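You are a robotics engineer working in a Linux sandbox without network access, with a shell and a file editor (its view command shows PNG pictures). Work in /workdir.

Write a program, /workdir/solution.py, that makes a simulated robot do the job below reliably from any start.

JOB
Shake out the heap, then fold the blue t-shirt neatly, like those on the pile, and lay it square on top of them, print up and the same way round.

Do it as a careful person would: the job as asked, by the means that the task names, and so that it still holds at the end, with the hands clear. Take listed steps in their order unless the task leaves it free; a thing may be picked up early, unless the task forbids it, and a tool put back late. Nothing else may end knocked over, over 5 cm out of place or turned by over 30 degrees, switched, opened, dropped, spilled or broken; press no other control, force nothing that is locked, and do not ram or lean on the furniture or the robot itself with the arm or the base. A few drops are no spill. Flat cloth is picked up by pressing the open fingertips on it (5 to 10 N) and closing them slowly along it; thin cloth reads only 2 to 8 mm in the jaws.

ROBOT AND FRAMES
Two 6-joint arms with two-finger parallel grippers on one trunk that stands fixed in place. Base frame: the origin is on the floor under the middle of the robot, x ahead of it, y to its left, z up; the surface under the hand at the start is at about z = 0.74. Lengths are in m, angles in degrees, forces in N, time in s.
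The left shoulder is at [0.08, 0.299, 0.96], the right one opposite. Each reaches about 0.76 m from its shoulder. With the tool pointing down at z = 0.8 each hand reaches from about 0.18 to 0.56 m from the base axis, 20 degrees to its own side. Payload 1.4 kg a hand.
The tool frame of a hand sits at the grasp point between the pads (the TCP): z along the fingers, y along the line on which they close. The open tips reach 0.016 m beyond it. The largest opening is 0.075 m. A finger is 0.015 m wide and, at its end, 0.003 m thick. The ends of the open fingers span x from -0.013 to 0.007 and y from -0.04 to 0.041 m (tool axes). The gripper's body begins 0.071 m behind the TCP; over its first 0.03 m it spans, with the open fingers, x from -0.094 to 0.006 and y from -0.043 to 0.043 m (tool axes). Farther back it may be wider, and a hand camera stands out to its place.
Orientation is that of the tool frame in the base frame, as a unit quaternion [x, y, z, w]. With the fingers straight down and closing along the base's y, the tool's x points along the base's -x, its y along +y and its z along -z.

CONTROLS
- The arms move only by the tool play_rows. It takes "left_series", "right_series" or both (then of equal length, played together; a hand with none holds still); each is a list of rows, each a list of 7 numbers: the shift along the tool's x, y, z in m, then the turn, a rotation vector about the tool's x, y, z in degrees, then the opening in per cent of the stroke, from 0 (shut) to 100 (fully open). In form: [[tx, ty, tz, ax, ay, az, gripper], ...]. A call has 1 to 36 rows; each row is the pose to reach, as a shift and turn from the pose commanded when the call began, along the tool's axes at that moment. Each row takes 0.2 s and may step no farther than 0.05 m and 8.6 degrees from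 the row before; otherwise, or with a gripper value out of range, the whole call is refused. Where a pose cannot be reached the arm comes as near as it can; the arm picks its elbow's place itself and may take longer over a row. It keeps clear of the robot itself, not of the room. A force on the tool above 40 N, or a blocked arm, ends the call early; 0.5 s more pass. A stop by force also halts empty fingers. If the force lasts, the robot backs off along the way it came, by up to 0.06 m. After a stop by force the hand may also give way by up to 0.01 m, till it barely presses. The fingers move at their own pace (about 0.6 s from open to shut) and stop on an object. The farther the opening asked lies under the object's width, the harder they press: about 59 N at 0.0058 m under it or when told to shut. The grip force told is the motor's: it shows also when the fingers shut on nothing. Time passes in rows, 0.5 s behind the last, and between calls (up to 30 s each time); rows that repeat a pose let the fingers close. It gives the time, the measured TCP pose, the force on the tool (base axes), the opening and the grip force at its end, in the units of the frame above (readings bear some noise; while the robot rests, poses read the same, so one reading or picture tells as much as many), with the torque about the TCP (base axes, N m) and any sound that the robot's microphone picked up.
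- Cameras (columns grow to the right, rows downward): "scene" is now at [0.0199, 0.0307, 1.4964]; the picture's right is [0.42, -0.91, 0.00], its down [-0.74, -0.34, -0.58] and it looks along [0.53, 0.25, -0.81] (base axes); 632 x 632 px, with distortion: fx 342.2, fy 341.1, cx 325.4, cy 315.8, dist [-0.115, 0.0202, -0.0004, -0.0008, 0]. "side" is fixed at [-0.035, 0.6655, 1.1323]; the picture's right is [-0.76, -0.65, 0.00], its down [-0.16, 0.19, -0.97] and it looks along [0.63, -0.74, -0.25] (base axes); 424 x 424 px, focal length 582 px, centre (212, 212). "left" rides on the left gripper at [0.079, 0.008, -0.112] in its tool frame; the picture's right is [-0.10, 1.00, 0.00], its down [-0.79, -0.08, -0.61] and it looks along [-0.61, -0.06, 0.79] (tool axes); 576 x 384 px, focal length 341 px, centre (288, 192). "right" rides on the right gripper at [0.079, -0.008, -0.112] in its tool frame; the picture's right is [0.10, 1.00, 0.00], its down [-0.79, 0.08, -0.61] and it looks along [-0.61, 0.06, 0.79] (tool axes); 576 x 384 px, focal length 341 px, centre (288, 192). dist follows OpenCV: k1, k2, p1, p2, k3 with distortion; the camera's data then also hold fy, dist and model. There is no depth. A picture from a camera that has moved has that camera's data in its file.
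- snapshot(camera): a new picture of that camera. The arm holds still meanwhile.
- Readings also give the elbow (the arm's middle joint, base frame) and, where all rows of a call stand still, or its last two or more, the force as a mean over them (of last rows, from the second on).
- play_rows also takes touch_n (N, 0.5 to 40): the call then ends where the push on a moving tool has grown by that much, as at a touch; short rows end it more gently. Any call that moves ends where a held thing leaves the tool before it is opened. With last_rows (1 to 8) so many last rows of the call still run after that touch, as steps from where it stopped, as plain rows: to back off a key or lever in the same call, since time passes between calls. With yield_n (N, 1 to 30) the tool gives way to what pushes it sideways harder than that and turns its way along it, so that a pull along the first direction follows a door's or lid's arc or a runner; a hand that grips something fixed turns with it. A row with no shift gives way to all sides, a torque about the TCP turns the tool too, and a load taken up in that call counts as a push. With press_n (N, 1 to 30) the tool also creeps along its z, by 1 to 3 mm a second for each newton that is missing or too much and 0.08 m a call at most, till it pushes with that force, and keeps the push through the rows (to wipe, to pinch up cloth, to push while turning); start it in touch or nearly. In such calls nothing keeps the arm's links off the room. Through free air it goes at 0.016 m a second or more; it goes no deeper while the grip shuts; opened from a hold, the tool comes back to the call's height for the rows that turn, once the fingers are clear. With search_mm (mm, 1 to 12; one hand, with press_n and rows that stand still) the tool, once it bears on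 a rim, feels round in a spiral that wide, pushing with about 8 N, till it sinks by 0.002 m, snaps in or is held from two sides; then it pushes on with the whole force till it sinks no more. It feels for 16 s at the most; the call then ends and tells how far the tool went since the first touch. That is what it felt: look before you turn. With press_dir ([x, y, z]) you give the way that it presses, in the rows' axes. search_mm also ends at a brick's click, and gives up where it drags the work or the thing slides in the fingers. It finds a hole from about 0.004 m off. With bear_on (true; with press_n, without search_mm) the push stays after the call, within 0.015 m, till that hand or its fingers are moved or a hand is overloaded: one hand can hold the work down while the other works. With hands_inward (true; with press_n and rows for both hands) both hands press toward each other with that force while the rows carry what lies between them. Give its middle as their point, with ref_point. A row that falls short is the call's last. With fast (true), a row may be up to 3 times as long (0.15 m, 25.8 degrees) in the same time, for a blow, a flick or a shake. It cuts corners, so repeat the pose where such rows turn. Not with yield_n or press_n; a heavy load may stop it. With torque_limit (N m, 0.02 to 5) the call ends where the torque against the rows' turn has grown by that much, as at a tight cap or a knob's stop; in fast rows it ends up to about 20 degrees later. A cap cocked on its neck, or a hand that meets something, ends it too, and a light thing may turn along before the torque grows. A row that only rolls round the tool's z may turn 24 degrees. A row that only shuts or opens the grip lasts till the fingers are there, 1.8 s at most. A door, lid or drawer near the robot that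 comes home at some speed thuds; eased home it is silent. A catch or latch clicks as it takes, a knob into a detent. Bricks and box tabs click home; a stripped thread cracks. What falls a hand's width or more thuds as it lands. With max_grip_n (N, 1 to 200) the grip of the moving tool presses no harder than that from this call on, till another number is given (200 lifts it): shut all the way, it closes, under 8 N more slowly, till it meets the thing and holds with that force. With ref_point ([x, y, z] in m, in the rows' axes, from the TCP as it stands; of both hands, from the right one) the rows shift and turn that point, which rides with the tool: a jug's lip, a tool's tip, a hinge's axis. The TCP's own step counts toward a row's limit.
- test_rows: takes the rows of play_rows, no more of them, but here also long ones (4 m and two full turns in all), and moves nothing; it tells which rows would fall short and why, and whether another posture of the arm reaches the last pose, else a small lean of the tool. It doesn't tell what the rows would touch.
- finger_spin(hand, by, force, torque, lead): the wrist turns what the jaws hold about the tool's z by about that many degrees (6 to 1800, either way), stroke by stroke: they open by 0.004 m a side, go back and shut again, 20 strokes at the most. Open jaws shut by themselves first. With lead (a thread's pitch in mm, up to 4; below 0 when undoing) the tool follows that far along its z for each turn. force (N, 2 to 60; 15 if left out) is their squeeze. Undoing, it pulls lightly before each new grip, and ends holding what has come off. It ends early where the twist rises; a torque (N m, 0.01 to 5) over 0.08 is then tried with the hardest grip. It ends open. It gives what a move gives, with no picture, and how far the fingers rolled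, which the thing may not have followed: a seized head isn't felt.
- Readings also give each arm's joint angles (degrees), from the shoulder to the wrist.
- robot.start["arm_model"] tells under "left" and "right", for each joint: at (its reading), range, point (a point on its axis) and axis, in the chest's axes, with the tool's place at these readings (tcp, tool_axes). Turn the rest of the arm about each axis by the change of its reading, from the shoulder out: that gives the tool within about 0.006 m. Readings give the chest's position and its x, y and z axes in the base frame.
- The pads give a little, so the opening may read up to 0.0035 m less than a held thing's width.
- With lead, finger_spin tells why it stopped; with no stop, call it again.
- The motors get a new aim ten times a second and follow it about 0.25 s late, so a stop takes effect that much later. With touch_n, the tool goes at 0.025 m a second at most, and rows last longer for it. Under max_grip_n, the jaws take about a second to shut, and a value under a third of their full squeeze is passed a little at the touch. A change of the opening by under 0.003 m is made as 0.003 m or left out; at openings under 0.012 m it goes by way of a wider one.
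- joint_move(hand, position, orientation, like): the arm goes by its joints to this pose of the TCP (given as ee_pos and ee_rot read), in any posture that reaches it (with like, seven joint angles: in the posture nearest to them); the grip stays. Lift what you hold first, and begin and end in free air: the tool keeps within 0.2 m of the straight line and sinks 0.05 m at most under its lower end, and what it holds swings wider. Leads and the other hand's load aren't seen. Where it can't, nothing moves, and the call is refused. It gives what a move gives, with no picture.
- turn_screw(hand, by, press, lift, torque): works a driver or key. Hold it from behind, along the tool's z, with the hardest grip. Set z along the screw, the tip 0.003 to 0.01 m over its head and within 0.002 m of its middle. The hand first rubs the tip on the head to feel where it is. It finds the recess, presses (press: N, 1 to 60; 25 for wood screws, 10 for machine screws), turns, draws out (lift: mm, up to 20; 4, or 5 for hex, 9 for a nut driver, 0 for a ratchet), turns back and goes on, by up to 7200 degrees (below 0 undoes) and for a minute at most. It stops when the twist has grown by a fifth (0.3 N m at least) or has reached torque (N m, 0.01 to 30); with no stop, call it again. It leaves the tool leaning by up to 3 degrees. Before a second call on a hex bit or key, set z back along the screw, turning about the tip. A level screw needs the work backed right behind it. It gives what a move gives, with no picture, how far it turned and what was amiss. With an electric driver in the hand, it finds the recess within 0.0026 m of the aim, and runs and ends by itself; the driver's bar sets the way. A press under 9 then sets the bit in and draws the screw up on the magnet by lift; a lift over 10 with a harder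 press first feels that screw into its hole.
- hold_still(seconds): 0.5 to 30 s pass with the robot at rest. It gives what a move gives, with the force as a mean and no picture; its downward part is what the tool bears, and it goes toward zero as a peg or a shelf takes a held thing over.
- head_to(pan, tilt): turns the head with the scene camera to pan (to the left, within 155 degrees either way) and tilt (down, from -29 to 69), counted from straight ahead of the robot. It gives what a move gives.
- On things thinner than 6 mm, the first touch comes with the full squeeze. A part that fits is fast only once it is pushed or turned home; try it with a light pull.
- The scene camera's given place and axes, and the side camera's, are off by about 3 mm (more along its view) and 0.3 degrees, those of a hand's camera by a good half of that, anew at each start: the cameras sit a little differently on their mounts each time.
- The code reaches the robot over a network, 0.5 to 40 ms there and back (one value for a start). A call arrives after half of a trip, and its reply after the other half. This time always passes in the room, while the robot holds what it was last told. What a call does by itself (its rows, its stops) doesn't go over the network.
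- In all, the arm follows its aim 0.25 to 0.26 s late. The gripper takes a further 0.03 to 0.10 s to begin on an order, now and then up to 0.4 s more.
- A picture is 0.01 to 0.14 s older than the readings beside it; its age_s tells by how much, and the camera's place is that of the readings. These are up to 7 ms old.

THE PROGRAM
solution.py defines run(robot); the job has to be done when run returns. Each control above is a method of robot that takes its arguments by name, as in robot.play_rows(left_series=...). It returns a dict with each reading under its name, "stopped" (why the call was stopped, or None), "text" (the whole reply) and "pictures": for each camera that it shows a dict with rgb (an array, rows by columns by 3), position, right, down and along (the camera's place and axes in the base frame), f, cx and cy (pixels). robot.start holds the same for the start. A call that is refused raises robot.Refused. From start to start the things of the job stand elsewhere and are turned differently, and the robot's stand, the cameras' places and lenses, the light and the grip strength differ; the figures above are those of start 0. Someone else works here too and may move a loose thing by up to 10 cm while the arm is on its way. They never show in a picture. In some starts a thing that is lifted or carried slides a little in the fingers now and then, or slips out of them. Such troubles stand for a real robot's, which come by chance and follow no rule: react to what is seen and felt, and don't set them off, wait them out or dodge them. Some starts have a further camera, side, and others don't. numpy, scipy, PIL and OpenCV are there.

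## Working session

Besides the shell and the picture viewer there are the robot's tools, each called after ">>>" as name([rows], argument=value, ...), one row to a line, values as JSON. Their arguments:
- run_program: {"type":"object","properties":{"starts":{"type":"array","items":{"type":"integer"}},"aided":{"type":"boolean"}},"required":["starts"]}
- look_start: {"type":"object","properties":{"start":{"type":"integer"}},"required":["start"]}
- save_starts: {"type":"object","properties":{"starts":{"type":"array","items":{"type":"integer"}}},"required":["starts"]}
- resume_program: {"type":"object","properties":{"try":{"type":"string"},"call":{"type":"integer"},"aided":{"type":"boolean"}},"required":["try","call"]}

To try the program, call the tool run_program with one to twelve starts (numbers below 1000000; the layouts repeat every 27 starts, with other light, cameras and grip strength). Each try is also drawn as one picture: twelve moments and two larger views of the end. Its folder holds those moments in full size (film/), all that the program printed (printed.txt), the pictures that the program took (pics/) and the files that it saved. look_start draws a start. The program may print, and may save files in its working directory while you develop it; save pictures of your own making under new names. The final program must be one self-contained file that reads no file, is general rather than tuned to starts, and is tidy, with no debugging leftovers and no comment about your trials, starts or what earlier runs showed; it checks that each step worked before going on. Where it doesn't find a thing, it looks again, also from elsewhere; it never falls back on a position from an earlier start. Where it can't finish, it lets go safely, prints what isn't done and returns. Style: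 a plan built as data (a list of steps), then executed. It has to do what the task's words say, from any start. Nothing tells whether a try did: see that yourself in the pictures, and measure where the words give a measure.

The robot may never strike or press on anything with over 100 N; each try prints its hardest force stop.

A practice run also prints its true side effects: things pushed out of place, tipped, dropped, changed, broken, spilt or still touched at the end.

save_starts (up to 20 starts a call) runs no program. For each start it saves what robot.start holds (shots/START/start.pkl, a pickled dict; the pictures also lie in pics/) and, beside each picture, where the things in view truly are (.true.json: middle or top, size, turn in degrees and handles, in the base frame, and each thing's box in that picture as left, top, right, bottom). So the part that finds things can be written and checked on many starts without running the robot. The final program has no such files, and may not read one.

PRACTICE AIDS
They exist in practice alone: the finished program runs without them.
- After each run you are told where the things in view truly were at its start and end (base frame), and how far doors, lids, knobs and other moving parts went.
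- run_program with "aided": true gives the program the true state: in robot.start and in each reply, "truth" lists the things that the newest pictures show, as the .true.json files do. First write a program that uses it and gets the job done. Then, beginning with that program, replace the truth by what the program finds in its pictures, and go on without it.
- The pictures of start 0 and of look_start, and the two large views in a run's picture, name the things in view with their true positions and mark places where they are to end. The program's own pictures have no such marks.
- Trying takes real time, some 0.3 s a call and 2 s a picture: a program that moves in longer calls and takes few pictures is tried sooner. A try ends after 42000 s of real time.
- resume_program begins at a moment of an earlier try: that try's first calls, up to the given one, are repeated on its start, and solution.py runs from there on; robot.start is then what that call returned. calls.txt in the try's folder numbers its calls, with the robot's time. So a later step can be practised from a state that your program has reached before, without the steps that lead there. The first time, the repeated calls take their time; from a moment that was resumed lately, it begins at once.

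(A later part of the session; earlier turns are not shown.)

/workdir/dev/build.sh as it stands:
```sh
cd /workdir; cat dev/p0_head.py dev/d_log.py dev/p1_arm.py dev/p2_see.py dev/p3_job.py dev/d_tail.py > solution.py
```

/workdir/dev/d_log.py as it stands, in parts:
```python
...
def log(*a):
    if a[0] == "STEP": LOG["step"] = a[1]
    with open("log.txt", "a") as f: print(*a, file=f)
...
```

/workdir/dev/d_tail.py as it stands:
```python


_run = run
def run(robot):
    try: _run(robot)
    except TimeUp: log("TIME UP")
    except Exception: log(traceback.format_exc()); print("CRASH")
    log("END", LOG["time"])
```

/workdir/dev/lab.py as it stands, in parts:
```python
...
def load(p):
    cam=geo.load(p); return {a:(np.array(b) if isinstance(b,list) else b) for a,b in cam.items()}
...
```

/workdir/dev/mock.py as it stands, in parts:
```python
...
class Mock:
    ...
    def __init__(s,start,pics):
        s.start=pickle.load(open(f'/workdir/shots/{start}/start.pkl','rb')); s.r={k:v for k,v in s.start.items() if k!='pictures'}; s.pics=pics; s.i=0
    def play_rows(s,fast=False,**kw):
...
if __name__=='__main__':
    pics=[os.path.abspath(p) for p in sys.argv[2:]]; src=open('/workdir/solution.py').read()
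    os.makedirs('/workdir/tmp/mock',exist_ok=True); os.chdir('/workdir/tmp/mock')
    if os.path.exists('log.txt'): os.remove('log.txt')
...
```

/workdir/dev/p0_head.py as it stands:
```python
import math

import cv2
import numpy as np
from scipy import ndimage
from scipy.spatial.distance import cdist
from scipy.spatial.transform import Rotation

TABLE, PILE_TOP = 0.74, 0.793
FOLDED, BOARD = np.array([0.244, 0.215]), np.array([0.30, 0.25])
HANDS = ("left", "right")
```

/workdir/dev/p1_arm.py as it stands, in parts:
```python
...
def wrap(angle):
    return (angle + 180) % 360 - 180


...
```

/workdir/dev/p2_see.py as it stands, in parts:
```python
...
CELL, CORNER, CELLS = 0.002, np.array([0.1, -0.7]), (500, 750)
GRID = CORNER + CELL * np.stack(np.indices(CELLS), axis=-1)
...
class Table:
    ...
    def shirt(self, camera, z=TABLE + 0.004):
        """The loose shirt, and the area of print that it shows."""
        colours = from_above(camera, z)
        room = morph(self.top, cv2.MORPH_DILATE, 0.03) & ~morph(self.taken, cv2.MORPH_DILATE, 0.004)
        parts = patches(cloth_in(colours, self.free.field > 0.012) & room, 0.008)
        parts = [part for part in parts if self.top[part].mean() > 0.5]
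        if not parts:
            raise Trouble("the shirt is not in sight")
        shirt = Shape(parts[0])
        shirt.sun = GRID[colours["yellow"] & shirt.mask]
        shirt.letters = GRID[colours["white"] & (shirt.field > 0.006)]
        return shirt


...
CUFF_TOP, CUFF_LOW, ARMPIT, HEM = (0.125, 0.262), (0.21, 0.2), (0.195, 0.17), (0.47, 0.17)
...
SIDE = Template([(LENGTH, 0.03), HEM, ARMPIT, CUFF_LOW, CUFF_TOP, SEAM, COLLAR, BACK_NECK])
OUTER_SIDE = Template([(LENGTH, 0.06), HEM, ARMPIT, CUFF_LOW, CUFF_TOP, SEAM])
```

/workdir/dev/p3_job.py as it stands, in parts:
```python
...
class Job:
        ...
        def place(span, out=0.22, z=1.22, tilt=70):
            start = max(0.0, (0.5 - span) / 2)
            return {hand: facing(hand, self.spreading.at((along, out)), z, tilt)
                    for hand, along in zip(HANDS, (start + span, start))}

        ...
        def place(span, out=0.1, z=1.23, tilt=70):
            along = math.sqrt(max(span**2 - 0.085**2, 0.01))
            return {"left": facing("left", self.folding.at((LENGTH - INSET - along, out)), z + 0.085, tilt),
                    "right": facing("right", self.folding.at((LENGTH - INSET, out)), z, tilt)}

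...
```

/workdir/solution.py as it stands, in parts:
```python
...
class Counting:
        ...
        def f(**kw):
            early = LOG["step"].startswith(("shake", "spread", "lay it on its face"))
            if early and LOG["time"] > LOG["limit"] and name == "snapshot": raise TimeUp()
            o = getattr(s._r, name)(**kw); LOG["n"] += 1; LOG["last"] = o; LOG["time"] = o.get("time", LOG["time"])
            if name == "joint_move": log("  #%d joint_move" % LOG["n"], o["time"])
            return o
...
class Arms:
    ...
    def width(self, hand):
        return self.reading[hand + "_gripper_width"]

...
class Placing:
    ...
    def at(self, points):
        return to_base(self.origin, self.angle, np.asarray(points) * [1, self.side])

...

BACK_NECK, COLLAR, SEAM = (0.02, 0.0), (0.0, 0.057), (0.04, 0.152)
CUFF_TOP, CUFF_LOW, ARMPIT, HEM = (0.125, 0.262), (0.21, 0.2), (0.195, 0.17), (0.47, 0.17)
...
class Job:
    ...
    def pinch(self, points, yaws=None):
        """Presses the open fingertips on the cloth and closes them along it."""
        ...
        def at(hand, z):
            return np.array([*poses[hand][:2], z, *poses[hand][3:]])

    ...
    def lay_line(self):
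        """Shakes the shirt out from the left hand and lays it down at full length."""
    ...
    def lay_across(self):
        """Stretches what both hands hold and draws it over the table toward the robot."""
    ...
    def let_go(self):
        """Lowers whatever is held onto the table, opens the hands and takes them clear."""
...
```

```bash
cd /workdir/dev; cat p3_job.py
```

```text
# ---------------------------------------------------------------- the job

PARK = {"left": np.array([0.17, 0.55, 0.98, 60, 5]), "right": np.array([0.17, -0.55, 0.98, -60, 5])}
HALF_FOLDED, INSET = 0.106, 0.013
PULLED = {"left": (0.135, -0.19, 0.12), "right": (LENGTH - INSET, -0.15, 0.035)}


def roomiest(table, side, angles, on_table, in_reach):
    """The placing that best keeps some points on the free table top and others in a hand's reach."""
    x, y, angle = (a.ravel() for a in np.meshgrid(np.arange(0.22, 0.56, 0.008), np.arange(-0.24, 0.56, 0.008), angles))
    cos, sin = np.cos(np.radians(angle)), np.sin(np.radians(angle))

    def placed(point):
        return np.stack([x + point[0] * cos - side * point[1] * sin, y + point[0] * sin + side * point[1] * cos], axis=-1)

    margins = [table.free.depth(placed(point)) for point in on_table]
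    for hand, point, nearest, spare in in_reach:
        margins += [PINCH_REACH + spare - np.linalg.norm(placed(point) - SHOULDER[hand][:2], axis=1), placed(point)[:, 0] - nearest]
    best = int(np.argmin(np.exp(-np.array(margins).clip(-0.3) / 0.015).sum(axis=0)))
    log("  station", x[best], y[best], angle[best], np.array(margins)[:, best])  # DEV
    return Placing((x[best], y[best]), angle[best], side)


class Job:
    def __init__(self, robot):
        self.robot, self.arms = robot, Arms(robot)
        self.table = self.spreading = self.folding = self.side_grip = None
        self.let_go_at = {}

    # ------------------------------------------------------------ looking

    def picture(self, tag=""):
        reply = self.robot.snapshot(camera="scene")
        log_look(reply, tag)  # DEV
        return reply["pictures"]["scene"]

    def park(self, hands=HANDS):
        arms = self.arms
        hands = [hand for hand in hands if distance(arms.pose[hand][:3], PARK[hand][:3]) > 0.02]
        if hands:
            arms.play({hand: [(arms.shifted(hand, up=max(0, 0.9 - arms.pose[hand][2])), None), (PARK[hand], 50)]
                       for hand in hands}, speed=0.55)
        for hand in arms.unsure & set(hands):
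            arms.anchor(hand)

    def survey(self):
        """Finds table and pile, and chooses where to spread the shirt and where to fold it."""
        self.park()
        for pan, tilt in ((3, 55), (-15, 52), (15, 50), (0, 45)):
            self.robot.head_to(pan=pan, tilt=tilt)
            try:
                return self.lay_out(Table(self.picture("survey")))
            except Trouble as trouble:
                missing = trouble
        raise missing

    def lay_out(self, table):
        self.table, self.arms.pile = table, table.pile
        self.spreading = roomiest(
            table, -1, np.arange(70, 135, 3.0),
            [(0, -0.01), (0.54, -0.01), (-0.02, 0.2), (0.57, 0.2), (0.06, 0.37), (0.47, 0.37), (0.6, 0.14)],
            [("right", (0, 0), 0.25, 0), ("left", (0.54, 0), 0.25, 0), ("left", (0.14, 0.33), 0, 0),
             ("left", (0.42, 0.33), 0, 0), ("right", (0.1, 0.14), 0, 0), ("right", (0.09, 0.33), 0, 0.05)])
        self.folding = roomiest(
            table, 1, np.arange(-110, -55, 2.0),
            [COLLAR, (0.02, -HALF_FOLDED), (LENGTH, -HALF_FOLDED), HEM, CUFF_TOP, CUFF_LOW],
            [("left", (0.135, 0.25), 0, 0), ("right", (0.46, 0.16), 0, 0), ("left", (0.46, 0.095), 0, 0),
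             ("right", (0.03, -0.095), 0.25, 0.01), ("left", PULLED["left"], 0.18, 0), ("right", PULLED["right"], 0.215, 0)])
        log("  pile", table.pile)  # DEV

    def clear_view(self, tag=""):
        """Takes the hands out of the way and looks for the shirt, and whether the pile is where it was."""
        self.park()
        camera = self.picture(tag)
        try:
            if distance(self.table.find_pile(camera)[0], self.table.pile[0]) > 0.015:
                self.lay_out(Table(camera))
        except Trouble:
            pass
        try:
            return self.table.shirt(camera)
        except Trouble:
            self.survey()
            return self.table.shirt(self.picture(tag))

    # ------------------------------------------------------------ holding cloth

    def grips(self, points, yaws=None):
        """Poses in which the hands can pinch at these points, or None."""
        wishes = {hand: facing(hand, point, TABLE + 0.005) for hand, point in points.items()}
        for hand, wish in wishes.items():
            wish[2] -= 0.05 * max(0.0, distance(wish[:2], SHOULDER[hand][:2]) - 0.4)
            wish[3] = wish[3] if yaws is None else yaws[hand]
        poses, gap = self.arms.resolved(wishes)
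        log("  grips", points, poses, round(gap, 3))  # DEV
        return poses if gap > 0.015 and all(distance(poses[hand][:2], points[hand]) < 0.02 for hand in poses) else None

    def pinch(self, points, yaws=None):
        """Presses the open fingertips on the cloth and closes them along it."""
        poses = self.grips(points, yaws)
        if poses is None:
            raise Trouble("the cloth is out of reach")

        def at(hand, z):
            return np.array([*poses[hand][:2], z, *poses[hand][3:]])

        self.arms.play({hand: [(at(hand, 0.87), 50)] for hand in poses}, speed=0.5)
        self.arms.play({hand: [(at(hand, z), None) for z in (0.825, 0.785, 0.765, 0.752, poses[hand][2])]
                        + [(None, None), (None, 0)] for hand in poses})
        self.check_hold(poses)

    def check_hold(self, hands):
        for hand in hands:
            if self.arms.width(hand) < 0.0007:
                raise Trouble(f"the {hand} hand holds no cloth")

    def release(self, hands, press=0.0):
        """Opens the fingers, smoothing the pinched cloth out if they press on it, and lifts them."""
        arms = self.arms
        self.let_go_at = {hand: arms.position(hand)[:2] for hand in hands}
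        arms.play({hand: [(arms.shifted(hand, up=-press), None), (None, 50), (arms.shifted(hand, up=0.02), None),
                          (arms.shifted(hand, up=0.06), None)] for hand in hands})

    def lay_line(self):
        """Shakes the shirt out from the left hand and lays it down at full length."""
        def over(point, z, tilt):
            return facing("left", self.spreading.at(point), z, tilt)

        arms, top = self.arms, over((0.16, 0.15), 1.36, 80)
        arms.play({"left": [(arms.shifted("left", up=0.14), None), (top, None)]}, speed=0.5)
        arms.play({"left": [(top - [0, 0, 0.1, 0, 0], None), (top, None)] * 2 + [(None, None)]}, speed=0.7)
        self.check_hold(["left"])
        arms.play({"left": [(over((0.03, 0.14), 1.33, 80), None), (over((0.59, 0.14), 0.785, 15), None)]}, speed=0.3)

    def stretch(self, place, longest):
        """Lifts the shirt to the poses place(span), widens the span till it is taut, and shakes it."""
        arms = self.arms
        span = min(longest, distance(*(arms.position(hand) for hand in HANDS)) - 0.01)
        arms.play({hand: [(arms.shifted(hand, up=0.1), None), (place(span)[hand], None)] for hand in HANDS}, speed=0.4)
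        for _ in range(4):
            self.check_hold(HANDS)
            ends, drops = [arms.position(hand) for hand in HANDS], np.arange(-0.05, 0.25, 0.003)
            colours = colours_at(self.picture("held"), (np.mean(ends, axis=0) - drops[:, None] * [0, 0, 1])[None])
            sag = drops[np.argmax(colours["blue"][0] | colours["yellow"][0])]
            slack = math.hypot(distance(*ends), 2 * max(sag, 0)) - distance(*ends)
            log("  span %.3f measured %.3f sag %.3f" % (span, distance(*ends), sag))  # DEV
            if sag < 0.022 or span >= longest:
                break
            span = min(longest, span + float(np.clip(slack, 0.01, 0.12)))
            arms.play({hand: [(place(span)[hand], None)] for hand in HANDS})
            if slack < 0.02:
                break
        arms.play({hand: [(arms.shifted(hand, up=-0.08), None), (arms.pose[hand], None)] * 2 + [(None, None)]
                   for hand in HANDS}, speed=0.7)
        return span

    # ------------------------------------------------------------ steps

    def shake_out(self):
        """Lifts the heap by its near edge, shakes it and lays it down in a line."""
        shirt = self.clear_view("heap")
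        self.pinch({"left": shirt.tip_toward(heading(SHOULDER["left"][:2] / 2 - shirt.points.mean(axis=0)))})
        self.lay_line()
        self.release(["left"])

    def spread(self):
        """Lays the shirt out between two hands till a sleeve and the hem corner of its side can be taken."""
        for _ in range(ROUNDS):
            shirt = self.clear_view("laid")
            self.side_grip = next((points for points in self.side_grips(shirt) if self.grips(points)), None)
            if self.side_grip:
                return
            self.pinch({"left": next((point for point in self.first_grips(shirt) if self.grips({"left": point})),
                                     shirt.tip_toward(180))})
            self.lay_line()
            self.pinch({"right": self.table.shirt(self.picture("line")).tip_toward(self.spreading.angle + 180)})
            self.lay_across()
        raise Trouble("the shirt does not open")

    def first_grips(self, shirt):
        """Where the left hand might take the shirt: by a sleeve if one shows, else by an end."""
        sleeves = shirt.sleeves(self.let_go_at.values())
        log("  sleeves", sleeves[:3])  # DEV
        if len(self.let_go_at) == 2:
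            yield from (shirt.tip_at(corner) for score, corner in sleeves if score > 0.9)
            yield shirt.tip_toward(self.spreading.angle - 90)
        yield shirt.tip_toward(self.spreading.angle + 180)

    def side_grips(self, shirt):
        """Pairs of a sleeve for the left hand and the hem corner of the same side for the right."""
        if shirt.area > 0.115:
            misfit, placing = SIDE.matches(shirt, 1)[0]
            log("  area %.3f side misfit %.4f" % (shirt.area, misfit))  # DEV
            if misfit < 0.0055:
                yield {"left": self.corner(shirt, placing, CUFF_TOP), "right": self.corner(shirt, placing, HEM)}
        if len(self.let_go_at) < 2:
            return
        near_right = shirt.tip_at(min(shirt.outline, key=lambda point: distance(
            point, self.let_go_at["right"] + 0.1 * unit(self.spreading.angle + 205))))
        if shirt.area > 0.115:
            misfit, placing = BODY.matches(shirt, 2)[0]
            log("  body misfit %.4f angle %.0f" % (misfit, placing.angle))  # DEV
            if misfit < 0.005 and abs(wrap(placing.angle + 90 - self.spreading.angle)) < 30:
                hem = min((self.corner(shirt, placing, (LENGTH, v)) for v in (HALF_WIDTH, -HALF_WIDTH)),
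                          key=lambda point: distance(point, near_right))
                yield {"left": near_right, "right": hem}
        for score, corner in shirt.sleeves(self.let_go_at.values()):
            to_left, to_right = (distance(corner, self.let_go_at[hand]) for hand in HANDS)
            log("  corner", corner, "score %.2f to left %.3f to right %.3f" % (score, to_left, to_right))  # DEV
            if score > 0.9 and 0.26 < to_right < 0.42 and to_left > max(0.41, 1.25 * to_right):
                yield {"left": shirt.tip_at(corner), "right": near_right}

    @staticmethod
    def corner(shirt, placing, point):
        """Where to pinch the corner of the shirt that a placing expects at one of its points."""
        outward = np.subtract(point, (0.3, 0.0) if point[0] > 0.3 else (0.15, 0.1))
        beyond = placing.at(point + 0.06 * outward / np.linalg.norm(outward))
        return shirt.tip_at(shirt.outline[np.argmin(np.linalg.norm(shirt.outline - beyond, axis=1))])

    def lay_across(self):
        """Stretches what both hands hold and draws it over the table toward the robot."""
        def place(span, out=0.22, z=1.22, tilt=70):
            start = max(0.0, (0.5 - span) / 2)
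            return {hand: facing(hand, self.spreading.at((along, out)), z, tilt)
                    for hand, along in zip(HANDS, (start + span, start))}

        span = self.stretch(place, 0.57)
        stages = [place(span, 0.43, 1.2, 80), place(span, 0.07, 0.82, 20), place(span, 0.0, 0.768, 8)]
        self.arms.play({hand: [(stage[hand], None) for stage in stages] for hand in HANDS}, speed=0.27)
        self.release(HANDS)

    def draw_by_side(self):
        """Lifts the shirt by one side and draws it flat to the folding place; tells how it lies there."""
        self.pinch(self.side_grip)

        def place(span, out=0.1, z=1.23, tilt=70):
            along = math.sqrt(max(span**2 - 0.085**2, 0.01))
            return {"left": facing("left", self.folding.at((LENGTH - INSET - along, out)), z + 0.085, tilt),
                    "right": facing("right", self.folding.at((LENGTH - INSET, out)), z, tilt)}

        span = self.stretch(place, 0.39) - 0.012
        stages = [place(span, 0.3, 1.19, 85), place(span, -0.09, 0.82, 15), place(span, PULLED["right"][1], TABLE + TOUCH + PULLED["right"][2], 0)]
        stages[-1]["left"][:2] += self.folding.at((0, PULLED["left"][1] - PULLED["right"][1])) - self.folding.origin
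        self.arms.play({hand: [(stage[hand], None) for stage in stages] for hand in HANDS}, speed=0.27)
        self.check_hold(HANDS)
        shirt = self.table.shirt(self.picture("drawn"))
        misfit, placing = OUTER_SIDE.matches(shirt, 1)[0]
        face_up = (len(shirt.sun) + len(shirt.letters)) * CELL**2 > 0.0008
        log("  drawn misfit %.4f" % misfit, placing.origin, placing.angle, placing.side, "area", shirt.area, "ink", len(shirt.sun), len(shirt.letters))  # DEV
        flat = misfit < 0.007 and placing.side > 0 and abs(wrap(placing.angle - self.folding.angle)) < 25
        return (placing if flat else None), face_up

    def fold_first_side(self):
        """Lays the shirt on its face and folds the near side in."""
        arms = self.arms
        for _ in range(3):
            placing, face_up = self.draw_by_side()
            if placing and not face_up:
                break
            arms.play({hand: [(facing(hand, self.folding.at((self.folding.own(arms.pose[hand][:2])[0], -0.1)), 0.768), None)]
                       for hand in HANDS})
            self.release(HANDS)
            self.let_go_at = {}
            if not placing:
                raise Trouble("the shirt does not lie flat")
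            shirt = self.clear_view("face up")
            placing = SIDE.matches(shirt, 1)[0][1]
            self.side_grip = {"left": self.corner(shirt, placing, CUFF_TOP), "right": self.corner(shirt, placing, HEM)}
        else:
            raise Trouble("the shirt does not come to lie on its face")
        paths = {}
        for hand, edge in zip(HANDS, (CUFF_TOP[1], HALF_WIDTH)):
            flap, along = edge - INSET - HALF_FOLDED, placing.own(arms.pose[hand][:2])[0]
            paths[hand] = [(np.array([*placing.at((along, -HALF_FOLDED + flap * out)), TABLE + TOUCH + 0.006 + flap * up,
                                      *arms.pose[hand][3:]]), None) for out, up in ((-0.1, 0.6), (0.5, 0.4), (0.85, 0.15), (1, 0))]
        arms.play(paths, speed=0.18)
        self.picture("first fold held")  # DEV
        self.release(HANDS, press=0.008)

    def fold_over(self, points, crease, angle, layers):
        """Carries pinched points over a crease to their mirror places, lets go and smooths them."""
        arms, paths = self.arms, {}
        for hand, point in points.items():
            along, out = to_local(crease, angle, point)
            paths[hand] = [(np.array([*to_base(crease, angle, (along, out * math.cos(turn))),
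                                      TABLE + TOUCH + layers + 0.75 * abs(out) * math.sin(turn), arms.pose[hand][3], 8]), None)
                           for turn in np.radians([20, 45, 70, 95, 120, 145, 165, 180])]
        arms.play(paths, speed=0.2)
        self.picture("fold held")  # DEV
        self.check_hold(HANDS)
        self.release(HANDS, press=0.008)

    def fold_second_side(self):
        """Folds the far side in, so that a strip as wide as the pile is left."""
        shirt = self.clear_view("one side")
        misfit, placing = SIDE.matches(shirt, 1)[0]
        own = placing.own(shirt.outline)
        near = own[(own[:, 1] < 0) & (own[:, 0] > 0.06) & (own[:, 0] < LENGTH - 0.04)]
        if misfit > 0.008 or len(near) < 50:
            raise Trouble("the far side does not lie flat")
        slope, offset = np.polyfit(*near.T, 1)
        log("  one side misfit %.4f near edge at collar %.3f hem %.3f" % (misfit, offset, offset + slope * LENGTH), placing.origin, placing.angle)  # DEV
        points = {"left": self.corner(shirt, placing, CUFF_TOP), "right": self.corner(shirt, placing, HEM)}
        self.pinch(points)
        self.fold_over(points, placing.at((0, offset + 2 * HALF_FOLDED)), placing.angle + math.degrees(slope), 0.008)

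    def fold_hem(self):
        """Folds the hem up to the collar."""
        shirt = self.clear_view("strip")
        middle, angle, size = shirt.box(self.folding.angle)
        log("  strip", middle, angle, size)  # DEV
        points = {hand: to_base(middle, angle, (size[0] / 2 - INSET, side * (size[1] / 2 - INSET)))
                  for hand, side in zip(HANDS, (1, -1))}
        self.pinch(points, {"left": angle + HEM_YAW[0], "right": angle + HEM_YAW[1]})
        self.fold_over(points, middle, angle + 90, 0.014)

    def lay_on_pile(self):
        """Lifts the folded shirt by its fold, turns its face up and draws it onto the pile."""
        arms, shirt = self.arms, self.clear_view("packet")
        middle, angle, size = shirt.box(self.folding.angle)
        log("  packet", middle, angle, size)  # DEV
        pile, collar = self.table.pile
        half = size[1] / 2 - INSET
        fold, end = to_base(middle, angle, (size[0] / 2 - INSET, 0)), to_base(pile, collar, (INSET - size[0] / 2, 0))
        turn = wrap(collar - angle)

        def pair(centre, towards):
            return {hand: to_base(centre, towards, (0, side * half)) for hand, side in zip(HANDS, (1, -1))}

        self.pinch(pair(fold, angle), {hand: facing(hand, point, 0)[3] + 20 - turn for hand, point in pair(end, collar).items()})
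        first_yaw = {hand: arms.pose[hand][3] for hand in HANDS}

        def stage(centre, share, z, tilt):
            return {hand: np.array([*point, z, first_yaw[hand] + share * turn, tilt])
                    for hand, point in pair(centre, angle + share * turn).items()}

        lifted, beyond = fold - 0.1 * unit(angle), end + (size[0] + 0.005) * unit(collar)
        high = PILE_TOP + size[0] + 0.04
        stages = [stage(lifted, 0, high, 20)]
        stages += [stage(lifted + share * (beyond - lifted), share, high, 20 + 50 * share) for share in np.linspace(0.2, 1, 5)]
        arms.play({hand: [(each[hand], None) for each in stages] + [(None, None)] * 2 for hand in HANDS})
        self.check_hold(HANDS)
        self.picture("hanging")  # DEV
        if "side" in self.robot.start["pictures"]: log_look(self.robot.snapshot(camera="side"), "hanging")  # DEV
        stages = [stage(beyond, 1, high - 0.04, 70), stage(end + 0.04 * unit(collar), 1, PILE_TOP + 0.06, 20), stage(end, 1, PILE_TOP + TOUCH + 0.014, 8)]
        arms.play({hand: [(each[hand], None) for each in stages] for hand in HANDS}, speed=0.15)
        self.picture("placed held")  # DEV
        self.release(HANDS, press=0.008)
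        self.park()
        self.picture("final")  # DEV
        if "side" in self.robot.start["pictures"]: log_look(self.robot.snapshot(camera="side"), "final")  # DEV

    def let_go(self):
        """Lowers whatever is held onto the table, opens the hands and takes them clear."""
        arms = self.arms
        holding = [hand for hand in HANDS if arms.opening[hand] < 10]
        high = [hand for hand in holding if arms.pose[hand][2] > 0.83]
        if high and self.spreading:
            arms.play({hand: [(facing(hand, self.spreading.at((0.45 if hand == "left" else 0.1, 0.1)), 0.8), None)] for hand in high})
        if holding:
            self.release(holding)
        self.let_go_at = {}
        self.park()


# Each step: what it does, how, and which step to go back to if it fails.
PLAN = [
    ("find the table and the pile", Job.survey, 0),
    ("shake out the heap", Job.shake_out, 1),
    ("spread the shirt", Job.spread, 2),
    ("lay it on its face and fold one side in", Job.fold_first_side, 2),
    ("fold the other side in", Job.fold_second_side, 2),
    ("fold the hem up to the collar", Job.fold_hem, 2),
    ("lay it on the pile", Job.lay_on_pile, 2),
]
ROUNDS, SETBACKS = 6, 6
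HEM_YAW = [0, 90]


def run(robot):
    robot = Counting(robot)  # DEV
    job, step, setbacks = Job(robot), 0, 0
    HEM_YAW[:] = [[0, 150], [60, 110]][int(robot.start["pictures"]["scene"]["f"] * 10) % 2]  # DEV
    while step < len(PLAN):
        name, action, back_to = PLAN[step]
        log("STEP", name, "t", job.arms.reading["time"])  # DEV
        try:
            action(job)
            step += 1
        except (Trouble, robot.Refused) as trouble:
            log("TROUBLE", trouble)  # DEV
            job.let_go()
            setbacks += 1
            if setbacks > SETBACKS or step > 3:
                print(f"Not done: {name} ({trouble}).")
                return
            step = back_to
```

```bash
cd /workdir; ls runs | awk -F_ '{print $1}' | sort | uniq -c; ls runs/009*/pics | head -30; ls runs/005_start*/ | head -30; ls runs/005*/pics | head -40; cat dev/tops.py
```

```text
      1 003
      3 004
     12 005
      4 006
      1 007
      1 008
     12 009
runs/009_start1001/pics:
000_left.json
000_left.png
000_right.json
000_right.png
000_scene.json
000_scene.png
000_side.json
000_side.png
003_scene.json
003_scene.png
005_scene.json
005_scene.png
007_scene.json
007_scene.png

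runs/009_start1002/pics:
000_left.json
000_left.png
000_right.json
000_right.png
000_scene.json
000_scene.png
000_side.json
000_side.png
003_scene.json
003_scene.png
005_scene.json
005_scene.png
007_scene.json
runs/005_start0/:
calls.txt
film
film.png
log.txt
looks.pkl
moves.pkl
pics
printed.txt
solution.py

runs/005_start1/:
calls.txt
film
film.png
log.txt
looks.pkl
moves.pkl
pics
printed.txt
solution.py

runs/005_start10/:
calls.txt
film
film.png
log.txt
looks.pkl
moves.pkl
pics
runs/005_start0/pics:
000_left.json
000_left.png
000_right.json
000_right.png
000_scene.json
000_scene.png
000_side.json
000_side.png
003_scene.json
003_scene.png
014_scene.json
014_scene.png
023_scene.json
023_scene.png
029_scene.json
029_scene.png
031_scene.json
031_scene.png
033_scene.json
033_scene.png
035_scene.json
035_scene.png
037_scene.json
037_scene.png
038_side.json
038_side.png
043_scene.json
043_scene.png
049_scene.json
049_scene.png
051_scene.json
051_scene.png
053_scene.json
053_scene.png
055_scene.json
055_scene.png
056_side.json
056_side.png
061_scene.json
import sys,glob,pickle,os,re
sys.path.insert(0,'/workdir/dev')
from geo import *
def looks(d):
    L=pickle.load(open(d+'/looks.pkl','rb')); P=sorted(p for p in glob.glob(d+'/pics/*.png') if not os.path.basename(p).startswith('000_'))
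    return [(l,p) for l,p in zip(L,P)]
def tile(d,l,p,res=0.0024,xr=(0.14,0.86),yr=(-0.22,0.62),marks=True):
    im=top(load(p),xr=xr,yr=yr,res=res,grid=False,z=0.745)
    px=lambda q:(int((yr[1]-q[1])/res),int((xr[1]-q[0])/res))
    t=[t for t in (l['truth'] or []) if t['name']=='blue t-shirt']
    if t and marks and 'own_corners' in t[0]:
        for q,c in zip(t[0]['own_corners']+[t[0]['neck']],[(255,0,0),(255,128,0),(0,255,255),(255,255,255),(255,0,255)]): cv2.circle(im,px(q),3,c,-1)
    cv2.putText(im,f"{d.split('start')[-1]} #{l['n']} {l['tag']}",(3,14),0,0.5,(255,255,0),1,cv2.LINE_AA)
    return im
def sheet(ims,cols,out='/workdir/tmp/a.jpg'):
    h,w=max(i.shape[0] for i in ims),max(i.shape[1] for i in ims); W=np.zeros((h*((len(ims)+cols-1)//cols),w*cols,3),np.uint8)
    for j,i in enumerate(ims): W[h*(j//cols):h*(j//cols)+i.shape[0],w*(j%cols):w*(j%cols)+i.shape[1]]=i
    save(out,W)
def rundirs(pat): return sorted(glob.glob('/workdir/runs/'+pat+'*'),key=lambda d:[int(x) for x in re.findall(r'\d+',d)])
if __name__=='__main__':
    res=float(sys.argv[4]) if len(sys.argv)>4 else 0.0028
    ims=[tile(d,l,p,res) for d in rundirs(sys.argv[1]) for l,p in looks(d) if re.fullmatch(sys.argv[2],l['tag']) and 'scene' in p]
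    sheet(ims,int(sys.argv[3]))
```

```bash
cd /workdir; cat > dev/mock2.py <<'EOF'
"""Kinematic stand-in with synthetic pictures: runs every step of the plan."""
import sys,pickle,glob,json,os,numpy as np,cv2,time
from scipy.spatial.transform import Rotation as Rot
sys.path.insert(0,'/workdir/dev')
def loadcam(p):
    cam=json.load(open(p.replace('.png','.json'))); cam={k:(np.array(v) if isinstance(v,list) else v) for k,v in cam.items()}; cam['rgb']=cv2.imread(p)[...,::-1].copy(); return cam
class Mock:
    class Refused(Exception): pass
    def __init__(s,start,pic):
        s.start=pickle.load(open(f'/workdir/shots/{start}/start.pkl','rb')); s.r={k:v for k,v in s.start.items() if k!='pictures'}; s.pic=pic; s.r['stopped']=None; s.r['text']=''
    def play_rows(s,fast=False,**kw):
        n=0
        for h in ('left','right'):
            rows=kw.get(h+'_series')
            if not rows: continue
            assert 1<=len(rows)<=36; n=len(rows); prev=np.zeros(7); k=3 if fast else 1
            for r in rows:
                r=np.array(r); assert np.linalg.norm(r[:3]-prev[:3])<=0.05*k,(r,prev)
                a=np.degrees((Rot.from_rotvec(prev[3:6],degrees=True).inv()*Rot.from_rotvec(r[3:6],degrees=True)).magnitude()); assert a<=8.6*k,(a,r,prev); prev=r
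            R=Rot.from_quat(s.r[h+'_ee_rot']); s.r[h+'_ee_pos']=list(np.array(s.r[h+'_ee_pos'])+R.apply(r[:3])); s.r[h+'_ee_rot']=list((R*Rot.from_rotvec(r[3:6],degrees=True)).as_quat())
            s.r[h+'_gripper_width']=max(0.003,r[6]*0.00075)
        s.r['time']=round(s.r['time']+0.2*n+0.6,1)
        return dict(s.r,pictures={})
    def joint_move(s,hand,position,orientation):
        s.r[hand+'_ee_pos']=position; s.r[hand+'_ee_rot']=orientation; return dict(s.r,pictures={})
    def head_to(s,**kw): return dict(s.r,pictures={})
    def hold_still(s,**kw): return dict(s.r,pictures={})
    def snapshot(s,camera): return dict(s.r,pictures={camera:loadcam(s.pic)})
if __name__=='__main__':
    src=open('/workdir/solution.py').read()
    os.makedirs('/workdir/tmp/mock',exist_ok=True); os.chdir('/workdir/tmp/mock')
    if os.path.exists('log.txt'): os.remove('log.txt')
    g={}; exec(compile(src,'/workdir/solution.py','exec'),g)
    for d in sorted(glob.glob('/workdir/runs/009_start*'))[int(sys.argv[1]):int(sys.argv[2])]:
        st=int(d.split('start')[-1])%27
        g['LOG']['limit']=1e9
        job=g['Job'](g['Counting'](Mock(st,d+'/pics/005_scene.png')))
        def synth(poly):
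            m=np.zeros(g['CELLS'],np.uint8); P=((job.folding.at(np.array(poly))-g['CORNER'])/g['CELL'])[:,::-1].round().astype(np.int32); cv2.fillPoly(m,[P],1)
            sh=g['Shape'](m>0); sh.sun=sh.letters=np.zeros((0,2)); job.table.shirt=lambda cam,z=0:sh; return sh
        half=[g[k] for k in ('BACK_NECK','COLLAR','SEAM','CUFF_TOP','CUFF_LOW','ARMPIT','HEM')]
        full=half+[(a,-b) for a,b in half[::-1]]
        def step(name,f):
            t=time.process_time(); t0=job.arms.reading['time']; g['log']('STEP',name)
            try: f(); res='ok'
            except g['Trouble'] as e: res='TROUBLE '+str(e); job.let_go()
            print(st,name,res,'cpu %.1f sim %.1f'%(time.process_time()-t,job.arms.reading['time']-t0),flush=True)
        step('survey',job.survey); step('shake',job.shake_out)
        def rnd():
            job.pinch({'left':job.spreading.at((0.1,0.14))}); job.lay_line(); job.pinch({'right':job.spreading.at((0.1,0.14))}); job.lay_across()
        step('round',rnd)
        synth(full); step('spread',job.spread); step('first',job.fold_first_side)
        synth(half+[(0.47,-0.106),(0.02,-0.106),(0,-0.057)]); step('second',job.fold_second_side)
        synth([(0,0.106),(0.47,0.106),(0.47,-0.106),(0,-0.106)]); step('hem',job.fold_hem)
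        synth([(0,0.106),(0.24,0.106),(0.24,-0.106),(0,-0.106)]); step('pile',job.lay_on_pile)
EOF
sh dev/build.sh; python3 dev/mock2.py 0 2
```

```text
2 survey ok cpu 0.4 sim 2.0
2 shake ok cpu 0.2 sim 12.6
2 round ok cpu 0.2 sim 23.8
2 spread ok cpu 0.2 sim 2.0
2 first TROUBLE the shirt does not lie flat cpu 0.3 sim 16.2
2 second ok cpu 0.3 sim 8.8
2 hem ok cpu 0.4 sim 12.8
2 pile ok cpu 0.7 sim 23.6
3 survey ok cpu 0.4 sim 1.6
3 shake ok cpu 0.2 sim 12.4
3 round ok cpu 0.2 sim 23.8
3 spread TROUBLE the shirt does not open cpu 3.9 sim 160.4Traceback (most recent call last):
  File "/workdir/dev/mock2.py", line 52, in <module>
    synth(full); step('spread',job.spread); step('first',job.fold_first_side)
                                            ~~~~^^^^^^^^^^^^^^^^^^^^^^^^^^^^^
  File "/workdir/dev/mock2.py", line 45, in step
    try: f(); res='ok'
         ~^^
  File "/workdir/solution.py", line 787, in fold_first_side
    placing, face_up = self.draw_by_side()
                       ~~~~~~~~~~~~~~~~~^^
  File "/workdir/solution.py", line 764, in draw_by_side
    self.pinch(self.side_grip)
    ~~~~~~~~~~^^^^^^^^^^^^^^^^
  File "/workdir/solution.py", line 630, in pinch
    poses = self.grips(points, yaws)
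  File "/workdir/solution.py", line 620, in grips
    wishes = {hand: facing(hand, point, TABLE + 0.005) for hand, point in points.items()}
                                                                          ^^^^^^^^^^^^
AttributeError: 'NoneType' object has no attribute 'items'
```

```bash
cd /workdir; python3 - <<'EOF'
import re
p='dev/p3_job.py'; s=open(p).read()
s=s.replace('''            misfit, placing = SIDE.matches(shirt, 1)[0]
            log("  area %.3f side misfit %.4f" % (shirt.area, misfit))  # DEV
            if misfit < 0.0055:
                yield {"left": self.corner(shirt, placing, CUFF_TOP), "right": self.corner(shirt, placing, HEM)}
''','''            matches = SIDE.matches(shirt, 1)
            log("  area %.3f side misfit" % shirt.area, [(round(m, 4), p.side) for m, p in matches], shirt.face_up)  # DEV
            for misfit, placing in sorted(matches, key=lambda match: (match[1].side > 0) != shirt.face_up):
                if misfit < 0.0055:
                    yield self.side_corners(shirt, placing)
''')
s=s.replace('''    @staticmethod
    def corner(''','''    def side_corners(self, shirt, placing):
        return {"left": self.corner(shirt, placing, CUFF_TOP), "right": self.corner(shirt, placing, HEM)}

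    def far_side(self, shirt, template):
        """How well, and where, the side away from the robot shows at the folding place."""
        matches = [(misfit, placing) for misfit, placing in template.matches(shirt, 1)
                   if placing.side > 0 and abs(wrap(placing.angle - self.folding.angle)) < 30]
        return matches[0] if matches else (math.inf, self.folding)

    @staticmethod
    def corner(''')
s=s.replace('''        misfit, placing = OUTER_SIDE.matches(shirt, 1)[0]
        face_up = (len(shirt.sun) + len(shirt.letters)) * CELL**2 > 0.0008
''','''        misfit, placing = self.far_side(shirt, OUTER_SIDE)
''')
s=s.replace('''        flat = misfit < 0.007 and placing.side > 0 and abs(wrap(placing.angle - self.folding.angle)) < 25
        return (placing if flat else None), face_up
''','''        return (placing if misfit < 0.007 else None), shirt.face_up
''')
s=s.replace('''            placing = SIDE.matches(shirt, 1)[0][1]
            self.side_grip = {"left": self.corner(shirt, placing, CUFF_TOP), "right": self.corner(shirt, placing, HEM)}
''','''            self.side_grip = self.side_corners(shirt, self.far_side(shirt, SIDE)[1])
''')
s=s.replace('''        misfit, placing = SIDE.matches(shirt, 1)[0]
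        own = placing.own''','''        misfit, placing = self.far_side(shirt, SIDE)
        own = placing.own''')
s=s.replace('''        points = {"left": self.corner(shirt, placing, CUFF_TOP), "right": self.corner(shirt, placing, HEM)}
        self.pinch(points)''','''        points = self.side_corners(shirt, placing)
        self.pinch(points)''')
open(p,'w').write(s)
p='dev/p2_see.py'; s=open(p).read()
s=s.replace('''        shirt.letters = GRID[colours["white"] & (shirt.field > 0.006)]
''','''        shirt.letters = GRID[colours["white"] & (shirt.field > 0.006)]
        shirt.face_up = (len(shirt.sun) + len(shirt.letters)) * CELL**2 > 0.0008
''')
open(p,'w').write(s)
p='dev/mock2.py'; s=open(p).read()
s=s.replace("sh.sun=sh.letters=np.zeros((0,2));","sh.sun=sh.letters=np.zeros((0,2)); sh.face_up=False;")
open(p,'w').write(s)
EOF
sh dev/build.sh; python3 dev/mock2.py 0 12
```

```text
2 survey ok cpu 0.5 sim 2.0
2 shake ok cpu 0.2 sim 12.6
2 round ok cpu 0.2 sim 23.8
2 spread ok cpu 0.3 sim 2.0
2 first ok cpu 0.3 sim 15.6
2 second ok cpu 0.3 sim 10.8
2 hem ok cpu 0.4 sim 12.8
2 pile ok cpu 0.7 sim 23.6
3 survey ok cpu 0.4 sim 1.6
3 shake ok cpu 0.3 sim 12.4
3 round ok cpu 0.2 sim 23.8
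3 spread ok cpu 0.3 sim 2.0
3 first ok cpu 0.3 sim 16.0
3 second ok cpu 0.4 sim 10.8
3 hem ok cpu 0.4 sim 12.6
3 pile ok cpu 0.6 sim 24.8
5 survey ok cpu 0.4 sim 2.0
5 shake ok cpu 0.3 sim 12.6
5 round ok cpu 0.2 sim 23.8
5 spread ok cpu 0.3 sim 2.0
5 first ok cpu 0.4 sim 16.0
5 second ok cpu 0.4 sim 10.8
5 hem ok cpu 0.5 sim 13.4
5 pile ok cpu 0.6 sim 24.2
6 survey ok cpu 0.4 sim 2.0
6 shake ok cpu 0.3 sim 12.6
6 round ok cpu 0.3 sim 23.8
6 spread ok cpu 0.3 sim 2.0
6 first ok cpu 0.4 sim 15.6
6 second ok cpu 0.4 sim 10.8
6 hem ok cpu 0.4 sim 12.8
6 pile ok cpu 0.8 sim 23.6
11 survey ok cpu 0.4 sim 1.6
11 shake ok cpu 0.3 sim 12.4
11 round ok cpu 0.4 sim 23.8
11 spread ok cpu 0.3 sim 2.0
11 first ok cpu 0.5 sim 17.0
11 second ok cpu 0.4 sim 10.8
11 hem ok cpu 0.5 sim 13.4
11 pile ok cpu 0.8 sim 24.4
16 survey ok cpu 0.4 sim 2.0
16 shake ok cpu 0.4 sim 12.4
16 round ok cpu 0.4 sim 23.8
16 spread ok cpu 0.3 sim 2.0
16 first ok cpu 0.5 sim 16.0
16 second ok cpu 0.5 sim 10.8
16 hem ok cpu 0.5 sim 12.8
16 pile ok cpu 0.8 sim 24.2
18 survey ok cpu 0.4 sim 1.6
18 shake ok cpu 0.4 sim 12.4
18 round ok cpu 0.4 sim 23.8
18 spread ok cpu 0.3 sim 2.0
18 first ok cpu 0.5 sim 17.4
18 second ok cpu 0.5 sim 10.8
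18 hem ok cpu 0.5 sim 13.0
18 pile ok cpu 0.8 sim 23.6
13 survey ok cpu 0.4 sim 2.0
13 shake ok cpu 0.4 sim 12.4
13 round ok cpu 0.5 sim 25.4
13 spread ok cpu 0.3 sim 2.0
13 first ok cpu 0.5 sim 16.2
13 second ok cpu 0.6 sim 11.0
13 hem ok cpu 0.6 sim 12.8
13 pile ok cpu 1.0 sim 26.0
15 survey ok cpu 0.4 sim 1.6
15 shake ok cpu 0.4 sim 12.4
15 round ok cpu 0.6 sim 25.4
15 spread ok cpu 0.4 sim 2.0
15 first ok cpu 0.6 sim 16.2
15 second ok cpu 0.6 sim 11.0
15 hem ok cpu 0.6 sim 12.8
15 pile ok cpu 1.1 sim 25.2
23 survey ok cpu 0.4 sim 1.6
23 shake ok cpu 0.4 sim 12.4
23 round ok cpu 0.6 sim 25.4
23 spread ok cpu 0.3 sim 2.0
23 first ok cpu 0.7 sim 18.4
23 second ok cpu 0.6 sim 11.0
23 hem ok cpu 0.6 sim 13.0
23 pile ok cpu 1.1 sim 26.2
25 survey ok cpu 0.4 sim 2.0
25 shake ok cpu 0.5 sim 12.4
25 round ok cpu 0.6 sim 24.4
25 spread ok cpu 0.3 sim 2.2
25 first ok cpu 0.8 sim 18.0
25 second ok cpu 0.6 sim 11.0
25 hem ok cpu 0.6 sim 13.0
25 pile ok cpu 1.1 sim 24.4
8 survey ok cpu 0.5 sim 2.0
8 shake ok cpu 0.6 sim 12.4
8 round ok cpu 0.8 sim 24.4
8 spread ok cpu 0.4 sim 2.2
8 first ok cpu 0.8 sim 18.0
8 second ok cpu 0.8 sim 11.0
8 hem ok cpu 0.7 sim 13.0
8 pile ok cpu 1.2 sim 24.0
```

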